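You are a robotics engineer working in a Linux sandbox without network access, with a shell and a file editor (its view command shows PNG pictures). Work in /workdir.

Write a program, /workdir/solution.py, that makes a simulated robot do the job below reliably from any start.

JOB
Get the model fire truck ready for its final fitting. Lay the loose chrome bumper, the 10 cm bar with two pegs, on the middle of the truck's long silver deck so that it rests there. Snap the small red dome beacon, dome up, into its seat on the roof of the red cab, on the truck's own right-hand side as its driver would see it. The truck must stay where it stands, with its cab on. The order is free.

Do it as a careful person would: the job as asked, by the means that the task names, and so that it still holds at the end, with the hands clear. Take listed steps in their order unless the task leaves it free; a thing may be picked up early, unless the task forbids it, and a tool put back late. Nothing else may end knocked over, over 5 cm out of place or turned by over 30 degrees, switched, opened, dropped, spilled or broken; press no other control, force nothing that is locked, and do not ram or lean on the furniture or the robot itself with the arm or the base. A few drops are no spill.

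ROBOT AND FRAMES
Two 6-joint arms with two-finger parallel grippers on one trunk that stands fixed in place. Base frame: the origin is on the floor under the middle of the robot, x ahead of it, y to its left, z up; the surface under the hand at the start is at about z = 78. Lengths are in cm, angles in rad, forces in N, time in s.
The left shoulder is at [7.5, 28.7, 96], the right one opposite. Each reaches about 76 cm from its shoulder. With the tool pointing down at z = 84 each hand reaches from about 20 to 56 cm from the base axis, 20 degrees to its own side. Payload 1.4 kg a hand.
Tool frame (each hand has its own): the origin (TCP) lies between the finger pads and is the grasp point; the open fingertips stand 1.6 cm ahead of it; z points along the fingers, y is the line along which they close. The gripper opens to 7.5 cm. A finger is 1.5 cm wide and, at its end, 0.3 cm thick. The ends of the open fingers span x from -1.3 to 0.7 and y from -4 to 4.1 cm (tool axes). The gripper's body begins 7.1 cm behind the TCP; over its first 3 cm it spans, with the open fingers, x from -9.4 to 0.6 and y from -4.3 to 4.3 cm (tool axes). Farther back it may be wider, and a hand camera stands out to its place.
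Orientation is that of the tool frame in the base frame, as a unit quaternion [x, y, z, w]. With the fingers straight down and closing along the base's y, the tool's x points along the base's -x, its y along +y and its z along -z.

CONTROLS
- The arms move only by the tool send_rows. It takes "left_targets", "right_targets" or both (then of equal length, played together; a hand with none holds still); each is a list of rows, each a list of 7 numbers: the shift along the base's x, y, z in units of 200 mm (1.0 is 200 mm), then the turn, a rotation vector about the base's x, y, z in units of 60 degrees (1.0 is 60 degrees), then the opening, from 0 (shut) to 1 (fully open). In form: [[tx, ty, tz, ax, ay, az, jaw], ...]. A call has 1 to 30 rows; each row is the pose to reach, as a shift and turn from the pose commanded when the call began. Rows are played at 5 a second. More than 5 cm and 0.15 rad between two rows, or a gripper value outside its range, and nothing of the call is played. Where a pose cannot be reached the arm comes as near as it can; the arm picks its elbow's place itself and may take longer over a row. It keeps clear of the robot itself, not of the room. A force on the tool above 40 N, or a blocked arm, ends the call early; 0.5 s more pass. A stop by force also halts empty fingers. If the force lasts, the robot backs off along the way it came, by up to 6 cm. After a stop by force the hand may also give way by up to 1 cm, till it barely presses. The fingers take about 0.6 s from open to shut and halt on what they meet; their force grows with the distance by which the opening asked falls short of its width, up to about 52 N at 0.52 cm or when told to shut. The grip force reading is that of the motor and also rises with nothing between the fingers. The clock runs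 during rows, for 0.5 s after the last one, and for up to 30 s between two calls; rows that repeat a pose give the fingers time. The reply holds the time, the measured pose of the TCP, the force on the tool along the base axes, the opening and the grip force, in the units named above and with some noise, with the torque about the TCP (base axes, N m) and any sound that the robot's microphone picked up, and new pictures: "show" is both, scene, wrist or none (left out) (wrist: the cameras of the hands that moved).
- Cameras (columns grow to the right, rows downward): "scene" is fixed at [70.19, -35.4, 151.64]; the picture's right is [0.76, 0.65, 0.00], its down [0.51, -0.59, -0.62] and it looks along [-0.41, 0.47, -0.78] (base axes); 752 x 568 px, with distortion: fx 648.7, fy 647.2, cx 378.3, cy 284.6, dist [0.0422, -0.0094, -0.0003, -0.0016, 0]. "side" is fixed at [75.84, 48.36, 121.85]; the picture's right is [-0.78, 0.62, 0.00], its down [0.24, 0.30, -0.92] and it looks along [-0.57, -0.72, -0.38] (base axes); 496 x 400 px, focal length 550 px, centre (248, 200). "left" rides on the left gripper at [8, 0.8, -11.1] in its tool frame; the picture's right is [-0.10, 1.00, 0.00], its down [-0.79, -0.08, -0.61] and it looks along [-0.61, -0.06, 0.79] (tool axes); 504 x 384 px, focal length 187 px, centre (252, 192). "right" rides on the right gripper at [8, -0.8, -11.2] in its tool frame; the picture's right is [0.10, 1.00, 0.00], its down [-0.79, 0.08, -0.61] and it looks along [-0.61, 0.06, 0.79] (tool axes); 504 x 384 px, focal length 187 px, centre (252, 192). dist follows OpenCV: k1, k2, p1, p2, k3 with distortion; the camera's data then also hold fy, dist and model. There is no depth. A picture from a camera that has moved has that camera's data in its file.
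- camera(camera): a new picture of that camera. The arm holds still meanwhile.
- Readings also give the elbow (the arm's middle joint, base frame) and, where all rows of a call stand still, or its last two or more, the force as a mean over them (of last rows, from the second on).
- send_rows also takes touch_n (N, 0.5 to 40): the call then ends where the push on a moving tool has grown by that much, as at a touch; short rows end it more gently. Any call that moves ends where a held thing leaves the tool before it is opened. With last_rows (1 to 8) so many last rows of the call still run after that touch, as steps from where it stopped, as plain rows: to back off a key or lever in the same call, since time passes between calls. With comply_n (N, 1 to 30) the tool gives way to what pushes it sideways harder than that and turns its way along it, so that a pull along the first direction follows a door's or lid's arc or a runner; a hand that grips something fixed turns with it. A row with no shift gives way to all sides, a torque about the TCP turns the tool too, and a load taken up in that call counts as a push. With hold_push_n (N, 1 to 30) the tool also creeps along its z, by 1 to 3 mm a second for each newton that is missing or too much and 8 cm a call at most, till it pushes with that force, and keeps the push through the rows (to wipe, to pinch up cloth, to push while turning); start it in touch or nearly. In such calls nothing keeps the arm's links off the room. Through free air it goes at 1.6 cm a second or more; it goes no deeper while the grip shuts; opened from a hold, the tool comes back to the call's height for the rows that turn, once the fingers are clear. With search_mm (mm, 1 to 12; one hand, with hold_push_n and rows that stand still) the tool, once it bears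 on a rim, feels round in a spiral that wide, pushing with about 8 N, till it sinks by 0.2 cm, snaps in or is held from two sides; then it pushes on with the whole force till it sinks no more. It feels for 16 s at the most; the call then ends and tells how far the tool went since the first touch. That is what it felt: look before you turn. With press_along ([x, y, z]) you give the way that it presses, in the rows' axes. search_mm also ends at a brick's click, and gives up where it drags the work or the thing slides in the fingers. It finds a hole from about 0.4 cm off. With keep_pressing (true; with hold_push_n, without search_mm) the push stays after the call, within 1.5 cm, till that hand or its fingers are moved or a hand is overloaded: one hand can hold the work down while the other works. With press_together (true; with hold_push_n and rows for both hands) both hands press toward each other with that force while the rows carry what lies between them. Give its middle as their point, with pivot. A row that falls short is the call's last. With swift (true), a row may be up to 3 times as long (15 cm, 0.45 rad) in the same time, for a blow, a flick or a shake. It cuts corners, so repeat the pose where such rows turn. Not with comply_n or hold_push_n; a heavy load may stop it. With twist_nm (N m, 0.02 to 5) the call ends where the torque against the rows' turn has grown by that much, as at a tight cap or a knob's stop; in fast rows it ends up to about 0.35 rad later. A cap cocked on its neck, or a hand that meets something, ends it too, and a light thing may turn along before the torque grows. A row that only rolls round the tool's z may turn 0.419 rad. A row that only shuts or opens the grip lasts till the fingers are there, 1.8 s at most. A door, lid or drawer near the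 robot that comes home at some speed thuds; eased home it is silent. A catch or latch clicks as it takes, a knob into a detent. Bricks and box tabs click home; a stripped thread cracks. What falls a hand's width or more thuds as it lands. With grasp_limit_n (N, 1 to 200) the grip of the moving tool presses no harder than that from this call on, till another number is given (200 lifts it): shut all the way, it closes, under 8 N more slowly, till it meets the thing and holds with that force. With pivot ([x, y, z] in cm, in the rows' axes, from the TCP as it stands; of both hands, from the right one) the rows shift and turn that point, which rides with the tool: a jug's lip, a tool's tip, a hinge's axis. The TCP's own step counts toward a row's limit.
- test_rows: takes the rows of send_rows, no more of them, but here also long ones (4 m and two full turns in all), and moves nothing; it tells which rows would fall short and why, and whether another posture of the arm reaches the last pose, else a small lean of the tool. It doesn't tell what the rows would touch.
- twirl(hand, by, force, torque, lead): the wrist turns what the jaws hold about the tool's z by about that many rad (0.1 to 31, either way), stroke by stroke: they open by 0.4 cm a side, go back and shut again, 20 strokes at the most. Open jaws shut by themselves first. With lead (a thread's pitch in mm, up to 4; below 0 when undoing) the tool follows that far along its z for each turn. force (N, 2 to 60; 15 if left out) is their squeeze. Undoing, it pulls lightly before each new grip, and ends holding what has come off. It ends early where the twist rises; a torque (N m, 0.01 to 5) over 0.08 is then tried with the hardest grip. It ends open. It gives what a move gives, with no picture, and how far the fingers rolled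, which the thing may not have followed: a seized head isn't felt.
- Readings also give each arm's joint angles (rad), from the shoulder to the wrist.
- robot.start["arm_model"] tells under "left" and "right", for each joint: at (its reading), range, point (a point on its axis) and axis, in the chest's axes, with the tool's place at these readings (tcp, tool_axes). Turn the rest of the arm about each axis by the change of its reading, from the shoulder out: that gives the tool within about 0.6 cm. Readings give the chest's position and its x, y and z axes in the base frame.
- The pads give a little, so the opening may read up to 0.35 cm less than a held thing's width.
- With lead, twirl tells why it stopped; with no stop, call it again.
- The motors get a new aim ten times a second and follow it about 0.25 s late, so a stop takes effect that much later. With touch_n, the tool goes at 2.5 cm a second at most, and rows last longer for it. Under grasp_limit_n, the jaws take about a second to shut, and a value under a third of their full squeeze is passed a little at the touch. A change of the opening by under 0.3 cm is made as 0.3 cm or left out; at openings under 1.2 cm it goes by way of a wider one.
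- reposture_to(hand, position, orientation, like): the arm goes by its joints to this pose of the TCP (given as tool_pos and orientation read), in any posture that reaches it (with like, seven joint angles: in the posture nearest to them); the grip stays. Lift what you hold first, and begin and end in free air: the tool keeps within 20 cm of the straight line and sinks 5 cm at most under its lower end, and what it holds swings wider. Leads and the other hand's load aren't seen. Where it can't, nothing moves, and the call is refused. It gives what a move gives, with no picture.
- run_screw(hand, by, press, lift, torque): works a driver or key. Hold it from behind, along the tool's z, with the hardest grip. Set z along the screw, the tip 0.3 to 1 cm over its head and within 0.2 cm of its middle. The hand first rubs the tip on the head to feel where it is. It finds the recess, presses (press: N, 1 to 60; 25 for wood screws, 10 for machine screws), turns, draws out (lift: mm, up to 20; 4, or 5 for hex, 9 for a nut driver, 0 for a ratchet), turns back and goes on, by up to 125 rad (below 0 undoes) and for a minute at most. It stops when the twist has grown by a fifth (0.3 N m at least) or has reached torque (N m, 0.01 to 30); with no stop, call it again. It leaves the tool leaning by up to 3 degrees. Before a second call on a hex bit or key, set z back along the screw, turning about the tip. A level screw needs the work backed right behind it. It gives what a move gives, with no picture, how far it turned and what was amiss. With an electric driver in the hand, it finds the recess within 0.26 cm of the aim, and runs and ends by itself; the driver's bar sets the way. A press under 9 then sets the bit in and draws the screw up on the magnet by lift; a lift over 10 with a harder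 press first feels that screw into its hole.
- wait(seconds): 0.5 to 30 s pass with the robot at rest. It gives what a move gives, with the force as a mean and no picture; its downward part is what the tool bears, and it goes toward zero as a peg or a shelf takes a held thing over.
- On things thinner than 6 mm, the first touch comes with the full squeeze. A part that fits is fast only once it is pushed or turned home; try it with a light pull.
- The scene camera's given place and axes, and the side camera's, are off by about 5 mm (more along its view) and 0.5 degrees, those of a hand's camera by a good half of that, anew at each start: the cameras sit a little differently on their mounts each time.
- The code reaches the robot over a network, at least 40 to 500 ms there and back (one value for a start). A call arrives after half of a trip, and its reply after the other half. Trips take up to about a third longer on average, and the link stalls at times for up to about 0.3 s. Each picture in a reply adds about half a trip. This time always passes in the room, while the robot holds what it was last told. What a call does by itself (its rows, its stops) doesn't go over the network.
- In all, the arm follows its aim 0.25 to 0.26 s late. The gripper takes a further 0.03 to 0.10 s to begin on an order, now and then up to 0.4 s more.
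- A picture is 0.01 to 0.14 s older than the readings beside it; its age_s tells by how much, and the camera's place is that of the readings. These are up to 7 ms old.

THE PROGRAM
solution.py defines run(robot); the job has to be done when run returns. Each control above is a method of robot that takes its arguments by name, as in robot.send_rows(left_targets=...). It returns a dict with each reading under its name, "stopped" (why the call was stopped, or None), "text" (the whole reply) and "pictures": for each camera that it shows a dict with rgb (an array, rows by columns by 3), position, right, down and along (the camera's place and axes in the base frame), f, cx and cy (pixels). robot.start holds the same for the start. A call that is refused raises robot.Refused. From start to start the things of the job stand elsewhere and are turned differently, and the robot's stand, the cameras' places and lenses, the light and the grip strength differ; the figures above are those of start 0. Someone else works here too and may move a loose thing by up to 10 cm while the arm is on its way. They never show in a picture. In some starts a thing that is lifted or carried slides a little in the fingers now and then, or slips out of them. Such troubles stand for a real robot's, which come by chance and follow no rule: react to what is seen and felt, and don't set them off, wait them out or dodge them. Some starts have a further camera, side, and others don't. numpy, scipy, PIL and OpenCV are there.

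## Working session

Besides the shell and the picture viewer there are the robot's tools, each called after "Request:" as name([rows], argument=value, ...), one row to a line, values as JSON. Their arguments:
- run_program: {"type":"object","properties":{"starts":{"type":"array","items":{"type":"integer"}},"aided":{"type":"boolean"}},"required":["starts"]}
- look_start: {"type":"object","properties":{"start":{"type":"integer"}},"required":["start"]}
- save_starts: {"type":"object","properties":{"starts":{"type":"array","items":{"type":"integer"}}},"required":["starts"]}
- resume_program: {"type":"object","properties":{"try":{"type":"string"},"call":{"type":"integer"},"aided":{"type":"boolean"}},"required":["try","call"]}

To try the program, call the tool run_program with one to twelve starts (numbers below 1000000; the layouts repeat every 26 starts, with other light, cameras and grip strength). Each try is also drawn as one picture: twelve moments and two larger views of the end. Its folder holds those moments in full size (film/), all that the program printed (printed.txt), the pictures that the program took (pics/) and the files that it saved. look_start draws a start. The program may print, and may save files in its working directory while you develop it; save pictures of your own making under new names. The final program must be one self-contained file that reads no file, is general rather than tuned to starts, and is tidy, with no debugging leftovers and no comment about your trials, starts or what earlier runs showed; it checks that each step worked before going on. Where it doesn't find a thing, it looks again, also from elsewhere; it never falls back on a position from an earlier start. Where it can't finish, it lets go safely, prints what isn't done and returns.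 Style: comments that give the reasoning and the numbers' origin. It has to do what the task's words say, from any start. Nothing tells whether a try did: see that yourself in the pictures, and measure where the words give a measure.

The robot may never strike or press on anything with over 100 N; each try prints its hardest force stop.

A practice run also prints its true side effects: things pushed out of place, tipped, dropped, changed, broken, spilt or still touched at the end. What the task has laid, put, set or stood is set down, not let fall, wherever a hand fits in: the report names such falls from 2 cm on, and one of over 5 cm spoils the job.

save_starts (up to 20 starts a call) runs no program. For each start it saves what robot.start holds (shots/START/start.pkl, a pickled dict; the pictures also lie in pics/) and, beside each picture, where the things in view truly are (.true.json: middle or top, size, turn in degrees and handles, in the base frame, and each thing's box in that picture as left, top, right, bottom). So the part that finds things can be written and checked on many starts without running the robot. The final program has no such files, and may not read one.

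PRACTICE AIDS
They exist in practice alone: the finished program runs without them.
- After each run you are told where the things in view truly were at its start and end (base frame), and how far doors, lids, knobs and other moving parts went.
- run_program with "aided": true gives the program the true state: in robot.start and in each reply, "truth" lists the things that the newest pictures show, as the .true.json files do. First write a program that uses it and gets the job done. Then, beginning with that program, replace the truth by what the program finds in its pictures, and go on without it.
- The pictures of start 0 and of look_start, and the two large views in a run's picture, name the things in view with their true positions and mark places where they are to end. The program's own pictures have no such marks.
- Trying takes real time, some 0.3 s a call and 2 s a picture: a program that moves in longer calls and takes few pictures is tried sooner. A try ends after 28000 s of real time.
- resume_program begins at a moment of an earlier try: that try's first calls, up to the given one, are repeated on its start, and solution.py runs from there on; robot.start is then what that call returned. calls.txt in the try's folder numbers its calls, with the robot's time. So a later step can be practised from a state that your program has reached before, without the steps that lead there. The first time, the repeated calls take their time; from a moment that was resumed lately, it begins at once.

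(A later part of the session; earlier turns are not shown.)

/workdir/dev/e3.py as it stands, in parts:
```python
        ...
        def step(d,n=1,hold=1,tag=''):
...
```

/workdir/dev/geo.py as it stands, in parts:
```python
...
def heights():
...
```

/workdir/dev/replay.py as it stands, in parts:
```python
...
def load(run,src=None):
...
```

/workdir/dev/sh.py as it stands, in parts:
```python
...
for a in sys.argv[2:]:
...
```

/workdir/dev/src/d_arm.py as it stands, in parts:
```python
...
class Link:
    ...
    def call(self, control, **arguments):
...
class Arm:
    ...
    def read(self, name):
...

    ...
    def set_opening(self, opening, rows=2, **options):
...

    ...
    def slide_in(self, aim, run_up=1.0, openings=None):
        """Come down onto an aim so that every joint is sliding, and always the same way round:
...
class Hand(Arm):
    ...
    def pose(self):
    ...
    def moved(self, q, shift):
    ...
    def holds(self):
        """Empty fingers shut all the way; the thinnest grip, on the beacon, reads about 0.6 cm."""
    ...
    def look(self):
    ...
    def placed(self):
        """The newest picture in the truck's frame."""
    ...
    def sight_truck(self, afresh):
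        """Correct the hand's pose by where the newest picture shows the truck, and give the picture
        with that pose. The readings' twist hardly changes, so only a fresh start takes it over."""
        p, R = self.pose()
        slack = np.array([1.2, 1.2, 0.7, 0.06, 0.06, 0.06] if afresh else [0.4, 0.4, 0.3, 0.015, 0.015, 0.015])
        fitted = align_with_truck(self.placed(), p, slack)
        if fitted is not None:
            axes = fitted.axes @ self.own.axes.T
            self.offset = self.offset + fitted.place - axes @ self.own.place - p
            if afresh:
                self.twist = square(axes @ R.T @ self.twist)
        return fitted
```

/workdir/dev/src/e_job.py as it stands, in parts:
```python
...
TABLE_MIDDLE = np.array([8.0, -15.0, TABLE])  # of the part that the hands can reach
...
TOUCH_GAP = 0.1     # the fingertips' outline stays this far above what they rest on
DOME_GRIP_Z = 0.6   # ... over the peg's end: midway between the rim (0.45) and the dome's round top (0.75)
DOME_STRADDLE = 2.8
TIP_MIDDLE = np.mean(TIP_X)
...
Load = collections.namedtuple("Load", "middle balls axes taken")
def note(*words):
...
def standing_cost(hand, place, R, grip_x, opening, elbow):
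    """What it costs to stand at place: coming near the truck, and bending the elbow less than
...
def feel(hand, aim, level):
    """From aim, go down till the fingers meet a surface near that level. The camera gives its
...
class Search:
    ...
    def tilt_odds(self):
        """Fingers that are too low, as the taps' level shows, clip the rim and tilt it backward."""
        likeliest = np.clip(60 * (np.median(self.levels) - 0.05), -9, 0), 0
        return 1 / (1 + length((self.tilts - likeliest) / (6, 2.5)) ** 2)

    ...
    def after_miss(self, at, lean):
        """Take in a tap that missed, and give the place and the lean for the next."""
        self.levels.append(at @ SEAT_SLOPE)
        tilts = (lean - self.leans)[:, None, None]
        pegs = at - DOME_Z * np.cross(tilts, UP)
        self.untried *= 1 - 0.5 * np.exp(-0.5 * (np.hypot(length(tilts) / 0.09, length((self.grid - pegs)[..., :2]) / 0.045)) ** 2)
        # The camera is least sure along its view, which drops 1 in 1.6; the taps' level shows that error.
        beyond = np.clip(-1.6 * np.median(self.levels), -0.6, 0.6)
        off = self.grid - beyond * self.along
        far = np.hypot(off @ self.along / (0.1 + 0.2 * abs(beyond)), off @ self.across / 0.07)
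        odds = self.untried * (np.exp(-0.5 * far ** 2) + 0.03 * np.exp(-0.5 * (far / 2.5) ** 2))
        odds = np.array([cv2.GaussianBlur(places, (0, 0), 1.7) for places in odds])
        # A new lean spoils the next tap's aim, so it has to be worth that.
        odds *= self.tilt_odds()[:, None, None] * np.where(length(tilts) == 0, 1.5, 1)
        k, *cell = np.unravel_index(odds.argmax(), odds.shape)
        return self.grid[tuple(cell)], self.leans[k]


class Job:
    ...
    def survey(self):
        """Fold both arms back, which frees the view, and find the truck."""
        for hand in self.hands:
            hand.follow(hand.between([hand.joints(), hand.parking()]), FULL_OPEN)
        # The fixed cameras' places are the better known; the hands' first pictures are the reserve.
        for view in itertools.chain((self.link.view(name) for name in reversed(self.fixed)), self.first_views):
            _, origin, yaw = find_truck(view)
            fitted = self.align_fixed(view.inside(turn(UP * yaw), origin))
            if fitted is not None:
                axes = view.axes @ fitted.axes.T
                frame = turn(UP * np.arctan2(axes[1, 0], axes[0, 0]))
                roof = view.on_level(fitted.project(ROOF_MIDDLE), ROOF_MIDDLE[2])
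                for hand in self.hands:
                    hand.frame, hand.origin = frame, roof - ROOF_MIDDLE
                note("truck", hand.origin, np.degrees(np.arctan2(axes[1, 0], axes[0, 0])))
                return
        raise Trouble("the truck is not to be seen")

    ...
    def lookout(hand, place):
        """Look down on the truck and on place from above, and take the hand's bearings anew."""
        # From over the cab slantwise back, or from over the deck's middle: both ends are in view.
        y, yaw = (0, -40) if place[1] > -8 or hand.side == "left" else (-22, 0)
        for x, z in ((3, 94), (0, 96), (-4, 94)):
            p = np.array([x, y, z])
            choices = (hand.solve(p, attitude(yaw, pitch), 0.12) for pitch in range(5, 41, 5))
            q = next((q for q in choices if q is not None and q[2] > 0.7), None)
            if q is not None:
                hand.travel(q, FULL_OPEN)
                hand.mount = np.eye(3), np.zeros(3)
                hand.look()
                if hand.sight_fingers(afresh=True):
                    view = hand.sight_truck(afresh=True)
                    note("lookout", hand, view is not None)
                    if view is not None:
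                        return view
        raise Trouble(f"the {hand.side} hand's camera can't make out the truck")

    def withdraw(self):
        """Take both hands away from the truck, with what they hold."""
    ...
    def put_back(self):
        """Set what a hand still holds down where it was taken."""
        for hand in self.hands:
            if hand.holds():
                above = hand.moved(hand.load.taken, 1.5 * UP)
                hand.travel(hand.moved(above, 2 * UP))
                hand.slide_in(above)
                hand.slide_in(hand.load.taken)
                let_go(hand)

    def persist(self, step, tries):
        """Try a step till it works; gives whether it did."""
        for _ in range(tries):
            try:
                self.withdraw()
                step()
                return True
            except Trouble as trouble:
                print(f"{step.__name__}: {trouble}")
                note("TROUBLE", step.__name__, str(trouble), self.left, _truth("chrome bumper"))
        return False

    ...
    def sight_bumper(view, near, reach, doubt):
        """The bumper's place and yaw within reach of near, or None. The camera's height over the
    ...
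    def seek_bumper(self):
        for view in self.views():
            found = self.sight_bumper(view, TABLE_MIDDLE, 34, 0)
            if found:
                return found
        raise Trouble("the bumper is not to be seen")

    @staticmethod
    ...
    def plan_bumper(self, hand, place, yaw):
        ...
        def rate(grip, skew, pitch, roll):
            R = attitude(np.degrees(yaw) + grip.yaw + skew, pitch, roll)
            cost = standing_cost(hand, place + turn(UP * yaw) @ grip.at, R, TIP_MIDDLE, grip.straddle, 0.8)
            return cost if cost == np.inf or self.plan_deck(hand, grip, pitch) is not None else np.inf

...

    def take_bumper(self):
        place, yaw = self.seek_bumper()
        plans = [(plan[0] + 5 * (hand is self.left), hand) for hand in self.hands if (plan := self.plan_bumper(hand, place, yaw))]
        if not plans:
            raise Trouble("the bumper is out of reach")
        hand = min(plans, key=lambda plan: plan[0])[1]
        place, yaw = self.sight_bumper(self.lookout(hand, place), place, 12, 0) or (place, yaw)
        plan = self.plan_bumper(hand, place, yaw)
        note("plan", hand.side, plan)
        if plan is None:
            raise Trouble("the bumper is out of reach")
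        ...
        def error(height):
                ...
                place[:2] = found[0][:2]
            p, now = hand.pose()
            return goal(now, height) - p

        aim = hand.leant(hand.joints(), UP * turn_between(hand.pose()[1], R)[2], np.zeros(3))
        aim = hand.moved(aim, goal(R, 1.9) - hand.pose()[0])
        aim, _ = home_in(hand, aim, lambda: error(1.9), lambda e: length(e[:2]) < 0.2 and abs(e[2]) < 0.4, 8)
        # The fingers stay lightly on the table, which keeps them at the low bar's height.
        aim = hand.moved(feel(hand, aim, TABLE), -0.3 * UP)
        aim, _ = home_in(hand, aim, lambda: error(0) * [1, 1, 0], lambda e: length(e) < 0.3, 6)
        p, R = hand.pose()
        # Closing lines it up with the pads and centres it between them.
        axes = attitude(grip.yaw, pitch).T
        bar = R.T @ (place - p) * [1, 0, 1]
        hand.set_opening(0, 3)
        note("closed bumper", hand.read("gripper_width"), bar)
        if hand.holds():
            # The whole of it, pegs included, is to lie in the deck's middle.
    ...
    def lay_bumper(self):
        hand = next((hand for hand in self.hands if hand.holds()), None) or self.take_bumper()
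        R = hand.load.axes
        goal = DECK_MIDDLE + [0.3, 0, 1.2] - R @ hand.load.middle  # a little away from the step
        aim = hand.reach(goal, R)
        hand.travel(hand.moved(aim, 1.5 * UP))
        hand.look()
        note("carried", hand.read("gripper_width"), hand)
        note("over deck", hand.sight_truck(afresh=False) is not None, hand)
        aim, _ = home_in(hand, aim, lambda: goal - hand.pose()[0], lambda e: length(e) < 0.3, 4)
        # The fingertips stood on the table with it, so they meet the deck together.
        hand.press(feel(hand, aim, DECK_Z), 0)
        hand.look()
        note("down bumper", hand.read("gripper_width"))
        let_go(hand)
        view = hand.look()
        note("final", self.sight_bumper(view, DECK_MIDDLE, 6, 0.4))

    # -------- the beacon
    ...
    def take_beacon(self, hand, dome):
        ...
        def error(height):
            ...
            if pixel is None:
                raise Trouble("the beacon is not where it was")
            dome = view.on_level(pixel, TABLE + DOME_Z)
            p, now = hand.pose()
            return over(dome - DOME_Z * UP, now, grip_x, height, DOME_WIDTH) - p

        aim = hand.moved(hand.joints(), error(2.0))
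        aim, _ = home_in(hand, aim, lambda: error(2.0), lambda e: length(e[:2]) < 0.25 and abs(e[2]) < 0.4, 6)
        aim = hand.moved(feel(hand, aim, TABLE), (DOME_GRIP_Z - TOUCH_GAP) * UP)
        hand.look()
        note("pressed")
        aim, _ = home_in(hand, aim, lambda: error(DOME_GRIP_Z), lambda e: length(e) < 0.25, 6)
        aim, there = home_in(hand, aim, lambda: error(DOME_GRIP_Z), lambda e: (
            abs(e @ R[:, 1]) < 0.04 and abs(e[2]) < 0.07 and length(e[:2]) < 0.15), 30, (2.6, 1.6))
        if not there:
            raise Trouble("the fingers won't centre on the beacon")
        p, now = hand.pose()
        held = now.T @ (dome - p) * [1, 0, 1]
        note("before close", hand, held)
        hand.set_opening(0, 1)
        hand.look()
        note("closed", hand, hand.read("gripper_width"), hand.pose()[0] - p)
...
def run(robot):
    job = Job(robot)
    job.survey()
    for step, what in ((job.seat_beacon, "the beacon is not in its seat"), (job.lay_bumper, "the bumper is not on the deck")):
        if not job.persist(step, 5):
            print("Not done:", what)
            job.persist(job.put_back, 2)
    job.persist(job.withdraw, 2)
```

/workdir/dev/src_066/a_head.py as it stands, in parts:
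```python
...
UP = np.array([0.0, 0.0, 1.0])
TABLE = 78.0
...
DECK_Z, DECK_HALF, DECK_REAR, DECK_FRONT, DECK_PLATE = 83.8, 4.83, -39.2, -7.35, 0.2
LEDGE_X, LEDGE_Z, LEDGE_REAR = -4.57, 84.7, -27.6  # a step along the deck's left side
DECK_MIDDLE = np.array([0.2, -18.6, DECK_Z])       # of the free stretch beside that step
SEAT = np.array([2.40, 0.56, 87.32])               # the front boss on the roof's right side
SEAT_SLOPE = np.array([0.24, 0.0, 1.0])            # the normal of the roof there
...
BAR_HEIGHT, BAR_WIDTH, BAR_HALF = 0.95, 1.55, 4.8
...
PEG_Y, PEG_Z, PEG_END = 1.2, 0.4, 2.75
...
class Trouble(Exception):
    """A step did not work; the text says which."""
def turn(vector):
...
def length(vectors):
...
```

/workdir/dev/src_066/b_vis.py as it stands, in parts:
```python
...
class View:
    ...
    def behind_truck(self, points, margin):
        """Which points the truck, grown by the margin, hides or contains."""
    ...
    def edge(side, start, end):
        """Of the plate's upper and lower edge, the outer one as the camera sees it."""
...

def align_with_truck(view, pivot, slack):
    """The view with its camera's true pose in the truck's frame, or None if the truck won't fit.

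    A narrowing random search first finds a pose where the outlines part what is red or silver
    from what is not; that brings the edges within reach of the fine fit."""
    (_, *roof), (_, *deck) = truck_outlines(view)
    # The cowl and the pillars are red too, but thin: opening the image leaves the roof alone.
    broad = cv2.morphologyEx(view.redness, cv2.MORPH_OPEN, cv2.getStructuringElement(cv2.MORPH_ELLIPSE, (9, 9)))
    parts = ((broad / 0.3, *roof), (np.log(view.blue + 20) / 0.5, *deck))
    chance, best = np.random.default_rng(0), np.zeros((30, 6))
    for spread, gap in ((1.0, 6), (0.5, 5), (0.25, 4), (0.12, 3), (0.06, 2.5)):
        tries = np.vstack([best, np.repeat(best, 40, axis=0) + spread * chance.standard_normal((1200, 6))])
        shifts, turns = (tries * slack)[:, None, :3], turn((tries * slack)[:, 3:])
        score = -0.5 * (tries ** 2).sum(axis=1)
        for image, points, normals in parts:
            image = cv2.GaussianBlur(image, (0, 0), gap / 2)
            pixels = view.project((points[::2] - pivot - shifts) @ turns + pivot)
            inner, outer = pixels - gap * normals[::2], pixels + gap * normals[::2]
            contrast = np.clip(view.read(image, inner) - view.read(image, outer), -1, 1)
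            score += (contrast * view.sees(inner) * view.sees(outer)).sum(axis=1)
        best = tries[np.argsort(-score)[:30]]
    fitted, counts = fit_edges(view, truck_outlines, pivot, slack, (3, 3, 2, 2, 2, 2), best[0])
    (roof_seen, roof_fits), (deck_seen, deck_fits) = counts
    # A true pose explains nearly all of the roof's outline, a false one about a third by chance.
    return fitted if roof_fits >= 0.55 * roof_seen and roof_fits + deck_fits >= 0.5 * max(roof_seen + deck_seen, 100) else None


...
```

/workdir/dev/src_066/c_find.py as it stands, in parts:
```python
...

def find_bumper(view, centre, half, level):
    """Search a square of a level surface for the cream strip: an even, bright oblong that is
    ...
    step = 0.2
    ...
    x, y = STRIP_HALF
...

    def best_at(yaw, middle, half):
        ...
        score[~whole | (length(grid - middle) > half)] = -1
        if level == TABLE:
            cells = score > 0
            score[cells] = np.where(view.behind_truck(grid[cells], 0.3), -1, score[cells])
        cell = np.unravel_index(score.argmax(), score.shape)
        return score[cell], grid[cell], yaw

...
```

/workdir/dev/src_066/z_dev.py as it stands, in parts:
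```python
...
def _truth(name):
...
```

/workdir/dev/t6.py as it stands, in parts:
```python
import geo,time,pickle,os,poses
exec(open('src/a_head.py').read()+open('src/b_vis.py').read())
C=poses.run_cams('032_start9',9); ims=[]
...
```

View /workdir/dev/m.png

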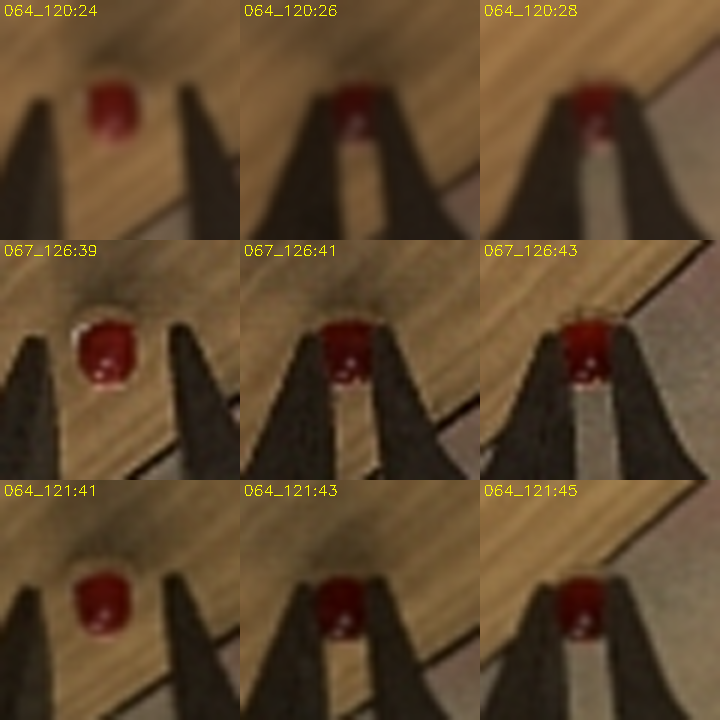

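```bash
cd /workdir/dev; python3 - <<'E'
p='src/e_job.py'; s=open(p).read()
s=s.replace('''        hand.look()
        note("pressed")
''','')
s=s.replace('''np.hypot(length(tilts) / 0.09,''','''np.hypot(length(tilts) / 0.07,''')
s=s.replace('''np.clip(60 * (np.median(self.levels) - 0.05), -9, 0), 0''','''np.clip(40 * (np.median(self.levels) - 0.02), -9, 0), 0''')
s=s.replace('''            abs(e @ R[:, 1]) < 0.04 and abs(e[2]) < 0.07 and length(e[:2]) < 0.15), 30, (2.6, 1.6))''','''            abs(e @ R[:, 1]) < 0.04 and abs(e[2]) < 0.06 and length(e[:2]) < 0.09), 60, (2.6, 1.6))''')
open(p,'w').write(s)
p='src/b_vis.py'; s=open(p).read()
s=s.replace('def align_with_truck(view, pivot, slack):','def align_with_truck(view, pivot, slack, least=50):')
s=s.replace('roof_fits + deck_fits >= 0.5 * max(roof_seen + deck_seen, 100) else None','roof_fits + deck_fits >= max(0.5 * (roof_seen + deck_seen), least) else None')
open(p,'w').write(s)
p='src/d_arm.py'; s=open(p).read()
s=s.replace('fitted = align_with_truck(self.placed(), p, slack)','fitted = align_with_truck(self.placed(), p, slack, 50 if afresh else 30)')
open(p,'w').write(s)
E
cat > y8.py <<'E'
class Done(Exception): pass
_hi=home_in
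def home_in(hand,aim,measure,tolerance,tries,openings=None):
    if openings is None: return _hi(hand,aim,measure,tolerance,tries)
    last=0; R=hand.pose()[1]; f=-R[:,0]*[1,1,0]; f/=length(f)
    for dz in DZ:
        aim=hand.moved(aim,(dz-last)*UP); last=dz; E=[]
        def ms(): E.append(measure()+dz*UP); return E[-1]
        aim,ok=_hi(hand,aim,ms,tolerance,tries,openings)
        p=hand.pose()[0]; t0=_truth('roof beacon')
        if ' t0 ' not in t0: break
        hand.set_opening(0,1); w=hand.read('gripper_width'); hand.look(); t1=_truth('roof beacon'); d=hand.pose()[0]-p
        hand.link.call('wait',seconds=3); hand.look(); w2=hand.read('gripper_width'); t2=_truth('roof beacon'); p=hand.pose()[0]
        hand.set_opening(1.6,1); hand.look(); d2=hand.pose()[0]-p
        note('EXP z',dz-E[-1][2],'f',-E[-1]@f,'jump',d@f,d[2],'w',w,w2,t1[-8:],t2[-8:],'open',length(d2),_truth('roof beacon'))
        if ' t0 ' not in _truth('roof beacon'): break
        hand.slide_in(hand.moved(aim,0.5*UP),openings=(2.6,2.6))
    raise Done
DZ=(.1,.15,.05,.2,0,.1,.25,-.05,.15,.05,.3,-.1)
_run3=run
def run(robot):
    try: _run3(robot)
    except Done: pass
Job.hold_truck=lambda *a:None
Job.persist=lambda self,step,n: step()
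E
./mk.sh ../y8.py
```

```text
(no output)
```

Request:
run_program(starts=[110,120,121,122], aided=true)

```text
start 110: the program ran to its end; ended at 266 s after 166 calls; force stops 0; side effects: none; picture: runs/068_start110/film.png
truly, at the start (base frame, cm): chrome bumper middle [58.6, -26.6, 79.3], turned -3.0 degrees; truck deck top [45.2, -8.8, 83.8], turned -90.0 degrees; truck cab middle [45.0, 9.8, 83.8], turned -90.0 degrees; front left wheel middle [40.8, 7.5, 80.1], turned to -0.0 degrees (shut 0.0, open 360.0); boom rest middle [45.0, 2.3, 85.1], turned -90.0 degrees; model fire truck middle [44.9, -7.9, 82.1], turned -90.0 degrees; front right wheel middle [49.2, 7.5, 80.1], turned to -0.0 degrees (shut 0.0, open 360.0); rear left wheel middle [41.5, -20.4, 80.1], turned to -0.0 degrees (shut 0.0, open 360.0); roof beacon middle [57.0, 7.0, 78.6], turned -90.0 degrees; rear right wheel middle [48.4, -20.4, 80.1], turned to -0.0 degrees (shut 0.0, open 360.0)
truly, at the end (base frame, cm): chrome bumper middle [58.6, -26.6, 79.3], turned -3.0 degrees; truck deck top [45.2, -8.8, 83.8], turned -90.0 degrees; truck cab middle [45.0, 9.8, 83.8], turned -90.0 degrees; roof beacon middle [55.8, 10.0, 78.5], turned -11.0 degrees; front right wheel middle [49.2, 7.5, 80.1], turned to -0.0 degrees (shut 0.0, open 360.0); model fire truck middle [44.9, -7.9, 82.1], turned -90.0 degrees; mirror stay middle [83.7, 15.0, 78.4], turned -90.0 degrees; rear right wheel middle [48.4, -20.4, 80.1], turned to -0.0 degrees (shut 0.0, open 360.0); mirror head middle [85.2, 13.0, 78.5], turned -90.0 degrees; ladder bracket middle [86.0, 2.6, 78.5], turned 129.0 degrees; mirror stay middle [86.7, 11.6, 78.5], turned -90.0 degrees; ladder bracket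 middle [86.3, -1.1, 78.5], turned -98.0 degrees; mirror stay middle [87.0, 14.6, 78.5], turned -90.0 degrees; ladder bracket middle [86.4, -3.4, 78.5], turned 63.0 degrees; rear left wheel middle [41.5, -20.4, 80.1], turned to -0.0 degrees (shut 0.0, open 360.0); mirror head middle [87.4, 15.8, 78.5], turned -90.0 degrees
truly, parts that move: front left wheel turns from 0 (shut) to 360 (open) degrees: -0 at the start, -0 to -0 on the way, -0 at the end; front right wheel turns from 0 (shut) to 360 (open) degrees: -0 at the start, -0 to -0 on the way, -0 at the end; rear left wheel turns from 0 (shut) to 360 (open) degrees: -0 at the start, -0 to -0 on the way, -0 at the end; rear right wheel turns from 0 (shut) to 360 (open) degrees: -0 at the start, -0 to -0 on the way, -0 at the end; magnifier head turns from -15 (shut) to 60 (open) degrees: -0 at the start, -0 to -0 on the way, -0 at the end

start 120: the program ran to its end; ended at 241 s after 170 calls; force stops 0; side effects: none; picture: runs/068_start120/film.png
truly, at the start (base frame, cm): chrome bumper middle [57.0, -20.8, 79.4], turned -149.0 degrees; truck deck top [45.2, -8.8, 83.8], turned -90.0 degrees; truck cab middle [45.0, 9.8, 83.8], turned -90.0 degrees; front left wheel middle [40.8, 7.5, 80.1], turned to -0.0 degrees (shut 0.0, open 360.0); boom rest middle [45.0, 2.3, 85.1], turned -90.0 degrees; front right wheel middle [49.2, 7.5, 80.1], turned to -0.0 degrees (shut 0.0, open 360.0); model fire truck middle [44.9, -7.9, 82.1], turned -90.0 degrees; roof beacon middle [57.0, 7.0, 78.6], turned -90.0 degrees; rear left wheel middle [41.5, -20.4, 80.1], turned to -0.0 degrees (shut 0.0, open 360.0); rear right wheel middle [48.4, -20.4, 80.1], turned to -0.0 degrees (shut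 0.0, open 360.0); wax tin middle [65.5, -48.0, 78.7], turned -90.0 degrees
truly, at the end (base frame, cm): chrome bumper middle [57.0, -20.8, 79.4], turned -149.0 degrees; truck deck top [45.2, -8.8, 83.8], turned -90.0 degrees; truck cab middle [45.0, 9.8, 83.8], turned -90.0 degrees; front right wheel middle [49.2, 7.5, 80.1], turned to -0.0 degrees (shut 0.0, open 360.0); boom rest middle [45.0, 2.3, 85.1], turned -90.0 degrees; model fire truck middle [44.9, -7.9, 82.1], turned -90.0 degrees; mirror stay middle [83.7, 15.0, 78.4], turned -90.0 degrees; rear right wheel middle [48.4, -20.4, 80.1], turned to -0.0 degrees (shut 0.0, open 360.0); mirror head middle [85.2, 13.0, 78.5], turned -90.0 degrees; ladder bracket middle [86.0, 2.6, 78.5], turned 129.0 degrees; mirror stay middle [86.7, 11.6, 78.5], turned -90.0 degrees; mirror stay middle [87.0, 14.6, 78.5], turned -90.0 degrees; rear left wheel middle [41.5, -20.4, 80.1], turned to -0.0 degrees (shut 0.0, open 360.0); paper towel middle [93.3, 4.6, 78.3], its own corners [[82.6, 17.6, 78.3], [83.6, -9.1, 78.7], [104.0, -9.0, 78.3], [103.1, 18.5, 78.3]], 100% lying open; tub lid middle [89.8, 25.5, 78.6], turned -90.0 degrees; paper towel middle [95.3, 5.6, 78.4], its own corners [[85.8, 19.3, 78.4], [84.3, -7.7, 78.4], [104.7, -8.6, 78.4], [106.0, 19.7, 78.3]], 100% lying open
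truly, parts that move: front left wheel turns from 0 (shut) to 360 (open) degrees: -0 at the start, -0 to -0 on the way, -0 at the end; front right wheel turns from 0 (shut) to 360 (open) degrees: -0 at the start, -0 to -0 on the way, -0 at the end; rear left wheel turns from 0 (shut) to 360 (open) degrees: -0 at the start, -0 to -0 on the way, -0 at the end; rear right wheel turns from 0 (shut) to 360 (open) degrees: -0 at the start, -0 to -0 on the way, -0 at the end; magnifier head turns from -15 (shut) to 60 (open) degrees: -0 at the start, -0 to -0 on the way, -0 at the end

start 121: the program ran to its end; ended at 304 s after 211 calls; force stops 0; side effects: none; picture: runs/068_start121/film.png
truly, at the start (base frame, cm): chrome bumper middle [62.8, -12.3, 79.2], turned 173.0 degrees; truck deck top [50.2, -3.8, 83.8], turned -90.0 degrees; truck cab middle [50.0, 14.8, 83.8], turned -90.0 degrees; rear left wheel middle [46.5, -15.4, 80.1], turned to -0.0 degrees (shut 0.0, open 360.0); front left wheel middle [45.8, 12.5, 80.1], turned to -0.0 degrees (shut 0.0, open 360.0); boom rest middle [50.0, 7.3, 85.1], turned -90.0 degrees; model fire truck middle [49.9, -2.9, 82.1], turned -90.0 degrees; rear right wheel middle [53.4, -15.4, 80.1], turned to -0.0 degrees (shut 0.0, open 360.0); front right wheel middle [54.2, 12.5, 80.1], turned to -0.0 degrees (shut 0.0, open 360.0); roof beacon middle [62.0, 12.0, 78.6], turned -90.0 degrees
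truly, at the end (base frame, cm): chrome bumper middle [62.8, -12.3, 79.2], turned 173.0 degrees; truck deck top [50.2, -3.8, 83.8], turned -90.0 degrees; truck cab middle [50.0, 14.8, 83.8], turned -90.0 degrees; roof beacon middle [62.3, 12.7, 78.4], turned 158.0 degrees; front right wheel middle [54.2, 12.5, 80.1], turned to -0.0 degrees (shut 0.0, open 360.0); boom rest middle [50.0, 7.3, 85.1], turned -90.0 degrees; model fire truck middle [49.9, -2.9, 82.1], turned -90.0 degrees; mirror stay middle [88.7, 20.0, 78.4], turned -90.0 degrees; mirror head middle [90.2, 18.0, 78.5], turned -90.0 degrees; rear right wheel middle [53.4, -15.4, 80.1], turned to -0.0 degrees (shut 0.0, open 360.0); mirror strut middle [91.3, 18.0, 78.5], turned -90.0 degrees; mirror stay middle [92.0, 19.6, 78.5], turned -90.0 degrees; mirror head middle [92.4, 20.8, 78.5], turned -90.0 degrees; rear left wheel middle [46.5, -15.4, 80.1], turned to -0.0 degrees (shut 0.0, open 360.0); paper towel middle [98.3, 9.6, 78.3], its own corners [[87.6, 22.6, 78.3], [88.6, -4.1, 78.7], [109.0, -4.0, 78.3], [108.1, 23.5, 78.3]], 100% lying open; tub lid middle [94.9, 30.5, 78.6], turned -90.0 degrees
truly, parts that move: rear left wheel turns from 0 (shut) to 360 (open) degrees: -0 at the start, -0 to -0 on the way, -0 at the end; front left wheel turns from 0 (shut) to 360 (open) degrees: -0 at the start, -0 to -0 on the way, -0 at the end; rear right wheel turns from 0 (shut) to 360 (open) degrees: -0 at the start, -0 to -0 on the way, -0 at the end; front right wheel turns from 0 (shut) to 360 (open) degrees: -0 at the start, -0 to -0 on the way, -0 at the end

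start 122: the program ran to its end; ended at 77 s after 54 calls; force stops 0; side effects: none; picture: runs/068_start122/film.png
truly, at the start (base frame, cm): chrome bumper middle [52.4, -20.5, 79.4], turned 152.0 degrees; truck deck top [40.2, -8.8, 83.8], turned -90.0 degrees; truck cab middle [40.0, 9.8, 83.8], turned -90.0 degrees; boom rest middle [40.0, 2.3, 85.1], turned -90.0 degrees; front left wheel middle [35.8, 7.5, 80.1], turned to -0.0 degrees (shut 0.0, open 360.0); front right wheel middle [44.2, 7.5, 80.1], turned to -0.0 degrees (shut 0.0, open 360.0); model fire truck middle [39.9, -7.9, 82.1], turned -90.0 degrees; roof beacon middle [52.0, 7.0, 78.6], turned -90.0 degrees; rear left wheel middle [36.5, -20.4, 80.1], turned to -0.0 degrees (shut 0.0, open 360.0); rear right wheel middle [43.4, -20.4, 80.1], turned to -0.0 degrees (shut 0.0, open 360.0); wax tin middle [60.5, -48.0, 78.7], turned -90.0 degrees; dusting brush middle [55.7, -68.4, 78.5], turned -89.0 degrees; cement brush middle [59.5, -66.1, 78.3], turned -92.0 degrees
truly, at the end (base frame, cm): chrome bumper middle [52.4, -20.5, 79.4], turned 152.0 degrees; truck deck top [40.2, -8.8, 83.8], turned -90.0 degrees; truck cab middle [40.0, 9.8, 83.8], turned -90.0 degrees; roof beacon middle [52.0, 7.0, 78.6], turned -91.0 degrees; front right wheel middle [44.2, 7.5, 80.1], turned to -0.0 degrees (shut 0.0, open 360.0); boom rest middle [40.0, 2.3, 85.1], turned -90.0 degrees; model fire truck middle [39.9, -7.9, 82.1], turned -90.0 degrees; mirror stay middle [78.7, 15.0, 78.4], turned -90.0 degrees; rear right wheel middle [43.4, -20.4, 80.1], turned to -0.0 degrees (shut 0.0, open 360.0); mirror head middle [80.2, 13.0, 78.5], turned -90.0 degrees; rear left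 wheel middle [36.5, -20.4, 80.1], turned to -0.0 degrees (shut 0.0, open 360.0); ladder bracket middle [81.0, 2.6, 78.5], turned 129.0 degrees; mirror stay middle [81.7, 11.6, 78.5], turned -90.0 degrees; ladder bracket middle [81.3, -1.1, 78.5], turned -98.0 degrees; ladder bracket middle [81.4, -3.4, 78.5], turned 63.0 degrees; mirror head middle [82.4, 15.8, 78.5], turned -90.0 degrees
truly, parts that move: front left wheel turns from 0 (shut) to 360 (open) degrees: -0 at the start, -0 to -0 on the way, -0 at the end; front right wheel turns from 0 (shut) to 360 (open) degrees: -0 at the start, -0 to -0 on the way, -0 at the end; rear left wheel turns from 0 (shut) to 360 (open) degrees: -0 at the start, -0 to -0 on the way, -0 at the end; rear right wheel turns from 0 (shut) to 360 (open) degrees: -0 at the start, -0 to -0 on the way, -0 at the end; clothes peg leg turns from 0 (shut) to 14 (open) degrees: -0 at the start, -0 to -0 on the way, -0 at the end
```

```bash
cd /workdir/runs; for d in 068_*; do echo $d $(grep 'plan left' $d/notes.txt | head -1| cut -c1-40) homing $(grep -c home_in $d/notes.txt); grep EXP $d/notes.txt; done
```

```text
068_start110 #6 plan left (21.74 -50 24) [12.2 -2.9 7 homing 61
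#104 EXP z 0.16 f -0.01 jump 0.01 0.00 w 0.59 0.59  t0 y-90  t1 y-90 open 0.05 be[12.  -2.8 78.6] t0 y-90 
#113 EXP z 0.20 f -0.04 jump 0.02 0.00 w 0.58 0.58  t0 y-89  t0 y-89 open 0.04 be[12.  -2.8 78.6] t0 y-89 
#126 EXP z 0.03 f 0.04 jump 0.00 -0.02 w 0.59 0.59  t2 y-90  t2 y-90 open 0.01 be[12.  -2.9 78.6] t0 y-90 
#141 EXP z 0.15 f -0.07 jump -0.01 0.00 w 0.59 0.59  t0 y-89  t0 y-90 open 0.01 be[12.  -2.8 78.6] t0 y-90 
#166 EXP z 0.01 f 0.06 jump 0.00 -0.01 w 0.59 0.61  t2 y-90  t2 y-90 open 0.01 be[11.   0.1 78.5] t105 y-12 
068_start120 #7 plan left (27.12 -55 30) [12.2 -2.8 7 homing 66
#41 EXP z 0.11 f 0.08 jump 0.01 0.02 w 0.59 0.58  t0 y-90  t0 y-90 open 0.01 be[12.  -2.8 78.6] t0 y-90 
#68 EXP z 0.17 f 0.03 jump -0.04 0.02 w 0.58 0.58  t1 y-90  t1 y-90 open 0.11 be[12.  -2.8 78.6] t0 y-90 
#95 EXP z 0.02 f -0.06 jump 0.01 0.00 w 0.61 0.61  t3 y-91  t2 y-91 open 0.04 be[12.1 -2.8 78.6] t0 y-91 
#170 EXP z 0.25 f 0.08 jump 0.07 0.09 w 0.0 0.0 163(old) 163(old) open 0.02 be[ 28.  -36.3  78.8] t104 y163(old) 
068_start121 #6 plan left (40.97 -50 33) [12.1 -2.8 7 homing 73
#34 EXP z 0.06 f -0.06 jump 0.03 0.08 w 0.59 0.59  t0 y-90  t0 y-90 open 0.02 be[12.1 -2.8 78.6] t0 y-90 
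#45 EXP z 0.21 f -0.06 jump -0.03 0.00 w 0.56 0.56  t0 y-90  t0 y-90 open 0.02 be[12.1 -2.8 78.6] t0 y-90 
#62 EXP z 0.05 f -0.02 jump 0.02 0.01 w 0.59 0.59  t2 y-90  t2 y-90 open 0.15 be[12.2 -2.8 78.6] t0 y-90 
#115 EXP z 0.18 f -0.04 jump 0.01 0.04 w 0.56 0.56  t0 y-90  t0 y-90 open 0.00 be[12.2 -2.9 78.6] t0 y-90 
#146 EXP z -0.01 f 0.03 jump -0.03 0.00 w 0.62 0.62  t2 y-91  t2 y-91 open 0.05 be[12.3 -2.9 78.6] t0 y-91 
#155 EXP z 0.12 f -0.04 jump -0.02 -0.01 w 0.62 0.62  t1 y-92  t1 y-92 open 0.05 be[12.2 -2.9 78.6] t0 y-92 
#180 EXP z 0.30 f 0.09 jump -0.02 0.01 w 0.62 0.62  t0 y-91  t0 y-91 open 0.09 be[12.3 -2.9 78.6] t0 y-91 
#211 EXP z -0.01 f 0.00 jump 0.23 0.40 w 0.59 0.62  t1 y-91  t1 y-91 open 0.31 be[12.3 -2.1 78.4] t100 y158 
068_start122 #6 plan left (12.12 -55 15) [12.1 -2.8 7 homing 12
#32 EXP z 0.09 f -0.01 jump 0.07 0.01 w 0.59 0.59  t0 y-90  t0 y-90 open 0.05 be[12.  -2.9 78.6] t0 y-90 
#45 EXP z 0.13 f -0.03 jump -0.03 -0.01 w 0.59 0.59  t0 y-90  t0 y-91 open 0.02 be[12.  -2.9 78.6] t0 y-91 
#54 EXP z -0.00 f -0.06 jump -0.01 0.00 w 0.61 0.59  t3 y-91  t2 y-91 open 0.00 be[12.  -2.8 78.6] t1 y-91 
```

```bash
cd /workdir/runs; for r in 120 110 121 106 122 108 114; do for d in 06[14578]_start$r; do echo -n "${d%%_*}_$r: "; grep -m1 'touch <l' $d/notes.txt | sed 's/.*dp\[//; s/\].*> / /' | awk '{printf "dz %.2f (%s) | ", $3-$5,$4}'; done; echo; done; cd ../dev; python3 sh.py 064_start120 17:m 20:m 24:m
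```

```text
064_120: dz 0.02 (0.90) | 065_120: dz 0.15 (0.90) | 068_120: dz 0.15 (0.90) | 
061_110: dz -0.82 (0.90) | 064_110: dz -0.82 (0.90) | 065_110: dz -0.80 (0.90) | 068_110: dz -0.79 (0.90) | 
064_121: dz -0.11 (0.90) | 065_121: dz -0.16 (0.90) | 068_121: dz -0.15 (0.90) | 
061_106: dz -0.13 (0.90) | 064_106: dz -0.22 (0.90) | 065_106: dz -0.14 (0.90) | 
067_122: dz -0.15 (0.90) | 068_122: dz -0.19 (0.90) | 
061_108: dz -0.41 (0.90) | 064_108: dz -0.46 (0.90) | 
061_114: dz 0.29 (0.90) | 064_114: dz 0.23 (0.90) | 
```

```bash
cd /workdir/dev; grep -h 'over seat' ../runs/06[0147]_*/notes.txt | sed 's/.*> //' | awk '{gsub(/[][]/," "); if ($2=="None") printf "None | "; else printf "%.1f %.1f | ", $2-$4,$3-$5}'; echo; python3 - <<'E'
p='src/c_find.py'; s=open(p).read()
s=s.replace('''        if level == TABLE:
            cells = score > 0
            score[cells] = np.where(view.behind_truck(grid[cells], 0.3), -1, score[cells])
''','''        cells = score > 0
        possible = over_deck(grid[cells]) if level > TABLE + 3 else ~view.behind_truck(grid[cells], 0.3)
        score[cells] = np.where(possible, score[cells], -1)
''')
s=s.replace('''def find_bumper(view''','''def over_deck(points):
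    return (np.abs(points[..., 0]) < DECK_HALF) & (points[..., 1] > DECK_REAR) & (points[..., 1] < DECK_FRONT)


def find_bumper(view''')
open(p,'w').write(s)

p='src/e_job.py'; s=open(p).read()
s=s.replace('DOME_GRIP_Z = 0.6   # ... over the peg\'s end: midway between the rim (0.45) and the dome\'s round top (0.75)',
 'DOME_GRIP_Z = 0.66  # ... over the peg\'s end: under 0.6 they clip the rim, over 0.85 they pinch the round top')
s=s.replace('''            found = self.sight_bumper(view, TABLE_MIDDLE, 34, 0)
            if found:
                return found
        raise Trouble("the bumper is not to be seen")
''','''            found = self.sight_bumper(view, DECK_MIDDLE, 21, 0) or self.sight_bumper(view, TABLE_MIDDLE, 34, 0)
            if found:
                return found
        raise Trouble("the bumper is not to be seen")

    @staticmethod
    def is_laid(place, yaw):
        """Whether the bumper lies in the deck's middle, clear of the step and of the edge."""
        outline = np.array([(-BAR_WIDTH / 2, -BAR_HALF, 0), (-BAR_WIDTH / 2, BAR_HALF, 0), (PEG_END, 0, 0)]) @ turn(UP * yaw).T + place
        return length(outline.mean(axis=0) - DECK_MIDDLE) < 2.5 and STEP_X - 0.5 < outline[:, 0].min() and outline[:, 0].max() < DECK_HALF
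''')
s=s.replace('''            cost = standing_cost(hand, place + turn(UP * yaw) @ grip.at, R, TIP_MIDDLE, grip.straddle, 0.8)
''','''            at = place + turn(UP * yaw) @ grip.at + 0.8 * UP * over_deck(place)  # touching the deck is allowed
            cost = standing_cost(hand, at, R, TIP_MIDDLE, grip.straddle, 0.8)
''')
s=s.replace('''    def take_bumper(self):
        place, yaw = self.seek_bumper()
''','''    def take_bumper(self, place, yaw):
''')
s=s.replace('''        aim = hand.moved(feel(hand, aim, TABLE), -0.3 * UP)
''','''        aim = hand.moved(feel(hand, aim, place[2]), -0.3 * UP)
''')
s=s.replace('''        hand = next((hand for hand in self.hands if hand.holds()), None) or self.take_bumper()
        R = hand.load.axes
''','''        hand = next((hand for hand in self.hands if hand.holds()), None)
        if hand is None:
            found = self.seek_bumper()
            if self.is_laid(*found):
                return
            hand = self.take_bumper(*found)
        R = hand.load.axes
''')
s=s.replace('''        view = hand.look()
        note("final", self.sight_bumper(view, DECK_MIDDLE, 6, 0.4))
''','''        self.withdraw()
        found = self.seek_bumper()
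        note("final", found)
        if not self.is_laid(*found):
            raise Trouble("the bumper doesn't lie in the deck's middle")
''')
s=s.replace('''        hand.look()
        note("down bumper"''','''        note("down bumper"''')
a=s.index('        aim = hand.moved(feel(hand, aim, TABLE), (DOME_GRIP_Z'); b=s.index('        if hand.holds():\n            hand.load = Load(held')
s=s[:a]+'''        heights = []
        for _ in range(3):  # a single touch is a millimetre off now and then
            aim = hand.moved(feel(hand, aim, TABLE), (DOME_GRIP_Z - TOUCH_GAP) * UP)
            heights.append(hand.offset[2])
            aim, _ = home_in(hand, aim, lambda: error(DOME_GRIP_Z), lambda e: length(e) < 0.25, 6)
        hand.offset[2] = np.median(heights)
        for _ in range(3):
            aim, there = home_in(hand, aim, lambda: error(DOME_GRIP_Z), lambda e: (
                abs(e @ R[:, 1]) < 0.04 and abs(e[2]) < 0.06 and length(e[:2]) < 0.1), 60, (2.6, 1.6))
            if not there:
                raise Trouble("the fingers won't centre on the beacon")
            p, now = hand.pose()
            held = now.T @ (dome - p) * [1, 0, 1]
            note("before close", hand, held)
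            hand.set_opening(0, 1)
            hand.look()
            note("closed", hand, hand.read("gripper_width"), hand.pose()[0] - p)
            if not hand.holds() or hand.read("gripper_width") > 0.55:
                break
            # Narrower than the dome's 0.6: it is pinched by its round top and would squirt out.
            hand.set_opening(1.6, 1)
            hand.offset[2] += 0.05
'''+s[b:]
s=s.replace('''        # The fixed cameras' places are the better known; the hands' first pictures are the reserve.
        for view in itertools.chain((self.link.view(name) for name in reversed(self.fixed)), self.first_views):''','''        # The fixed cameras' places are the better known; the hands' first pictures are the reserve.
        for view in itertools.chain((self.link.view(name) for name in self.fixed[::-1] * 2), self.first_views):''')
s=s.replace('''    job.survey()
''','''    try:
        job.survey()
    except Trouble as trouble:
        print("Not done: the beacon and the bumper, as", trouble)
        return
''')
open(p,'w').write(s)
p='src/a_head.py'; s=open(p).read()
s=s.replace('''LEDGE_X, LEDGE_Z, LEDGE_REAR = -4.57, 84.7, -27.6  # a step along the deck's left side
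''','''LEDGE_X, LEDGE_Z, LEDGE_REAR = -4.57, 84.7, -27.6  # a step along the deck's left side
STEP_X = -2.4                                      # its inner edge
''')
open(p,'w').write(s)
E
./mk.sh; ls ../runs/067_start122/film ../runs/067_start122/pics | head -30
```

```text
0.3 -0.4 | -1.0 -1.0 | -1.2 -1.0 | -0.5 -0.8 | -0.9 -0.3 | 0.3 0.3 | -0.3 -1.7 | -0.7 -1.0 | -0.5 -0.9 | -0.7 0.7 | -0.4 -0.9 | -1.1 -1.6 | -1.9 -1.9 | -1.0 -2.2 | -0.7 -1.6 | -0.0 -1.0 | -0.1 -1.1 | 0.2 0.1 | -1.6 -2.3 | 0.3 -0.3 | -0.5 -0.9 | None | None | -0.0 -0.4 | -0.1 -1.2 | 0.0 -0.6 | 0.1 -1.3 | -0.6 -0.1 | 0.0 -1.4 | -0.1 -0.9 | 0.2 -1.2 | -0.8 -0.9 | 0.1 -0.4 | -0.1 -0.7 | -0.7 -0.2 | 0.2 -1.6 | 0.5 -0.6 | 
../runs/067_start122/film:
00_0s.png
01_9s.png
02_26s.png
03_39s.png
04_49s.png
05_66s.png
06_76s.png
07_96s.png
08_105s.png
09_120s.png
10_144s.png
11_158s.png

../runs/067_start122/pics:
000_left.json
000_left.png
000_right.json
000_right.png
000_scene.json
000_scene.png
000_side.json
000_side.png
004_side.json
004_side.png
005_scene.json
005_scene.png
007_right.json
007_right.png
015_left.json
```

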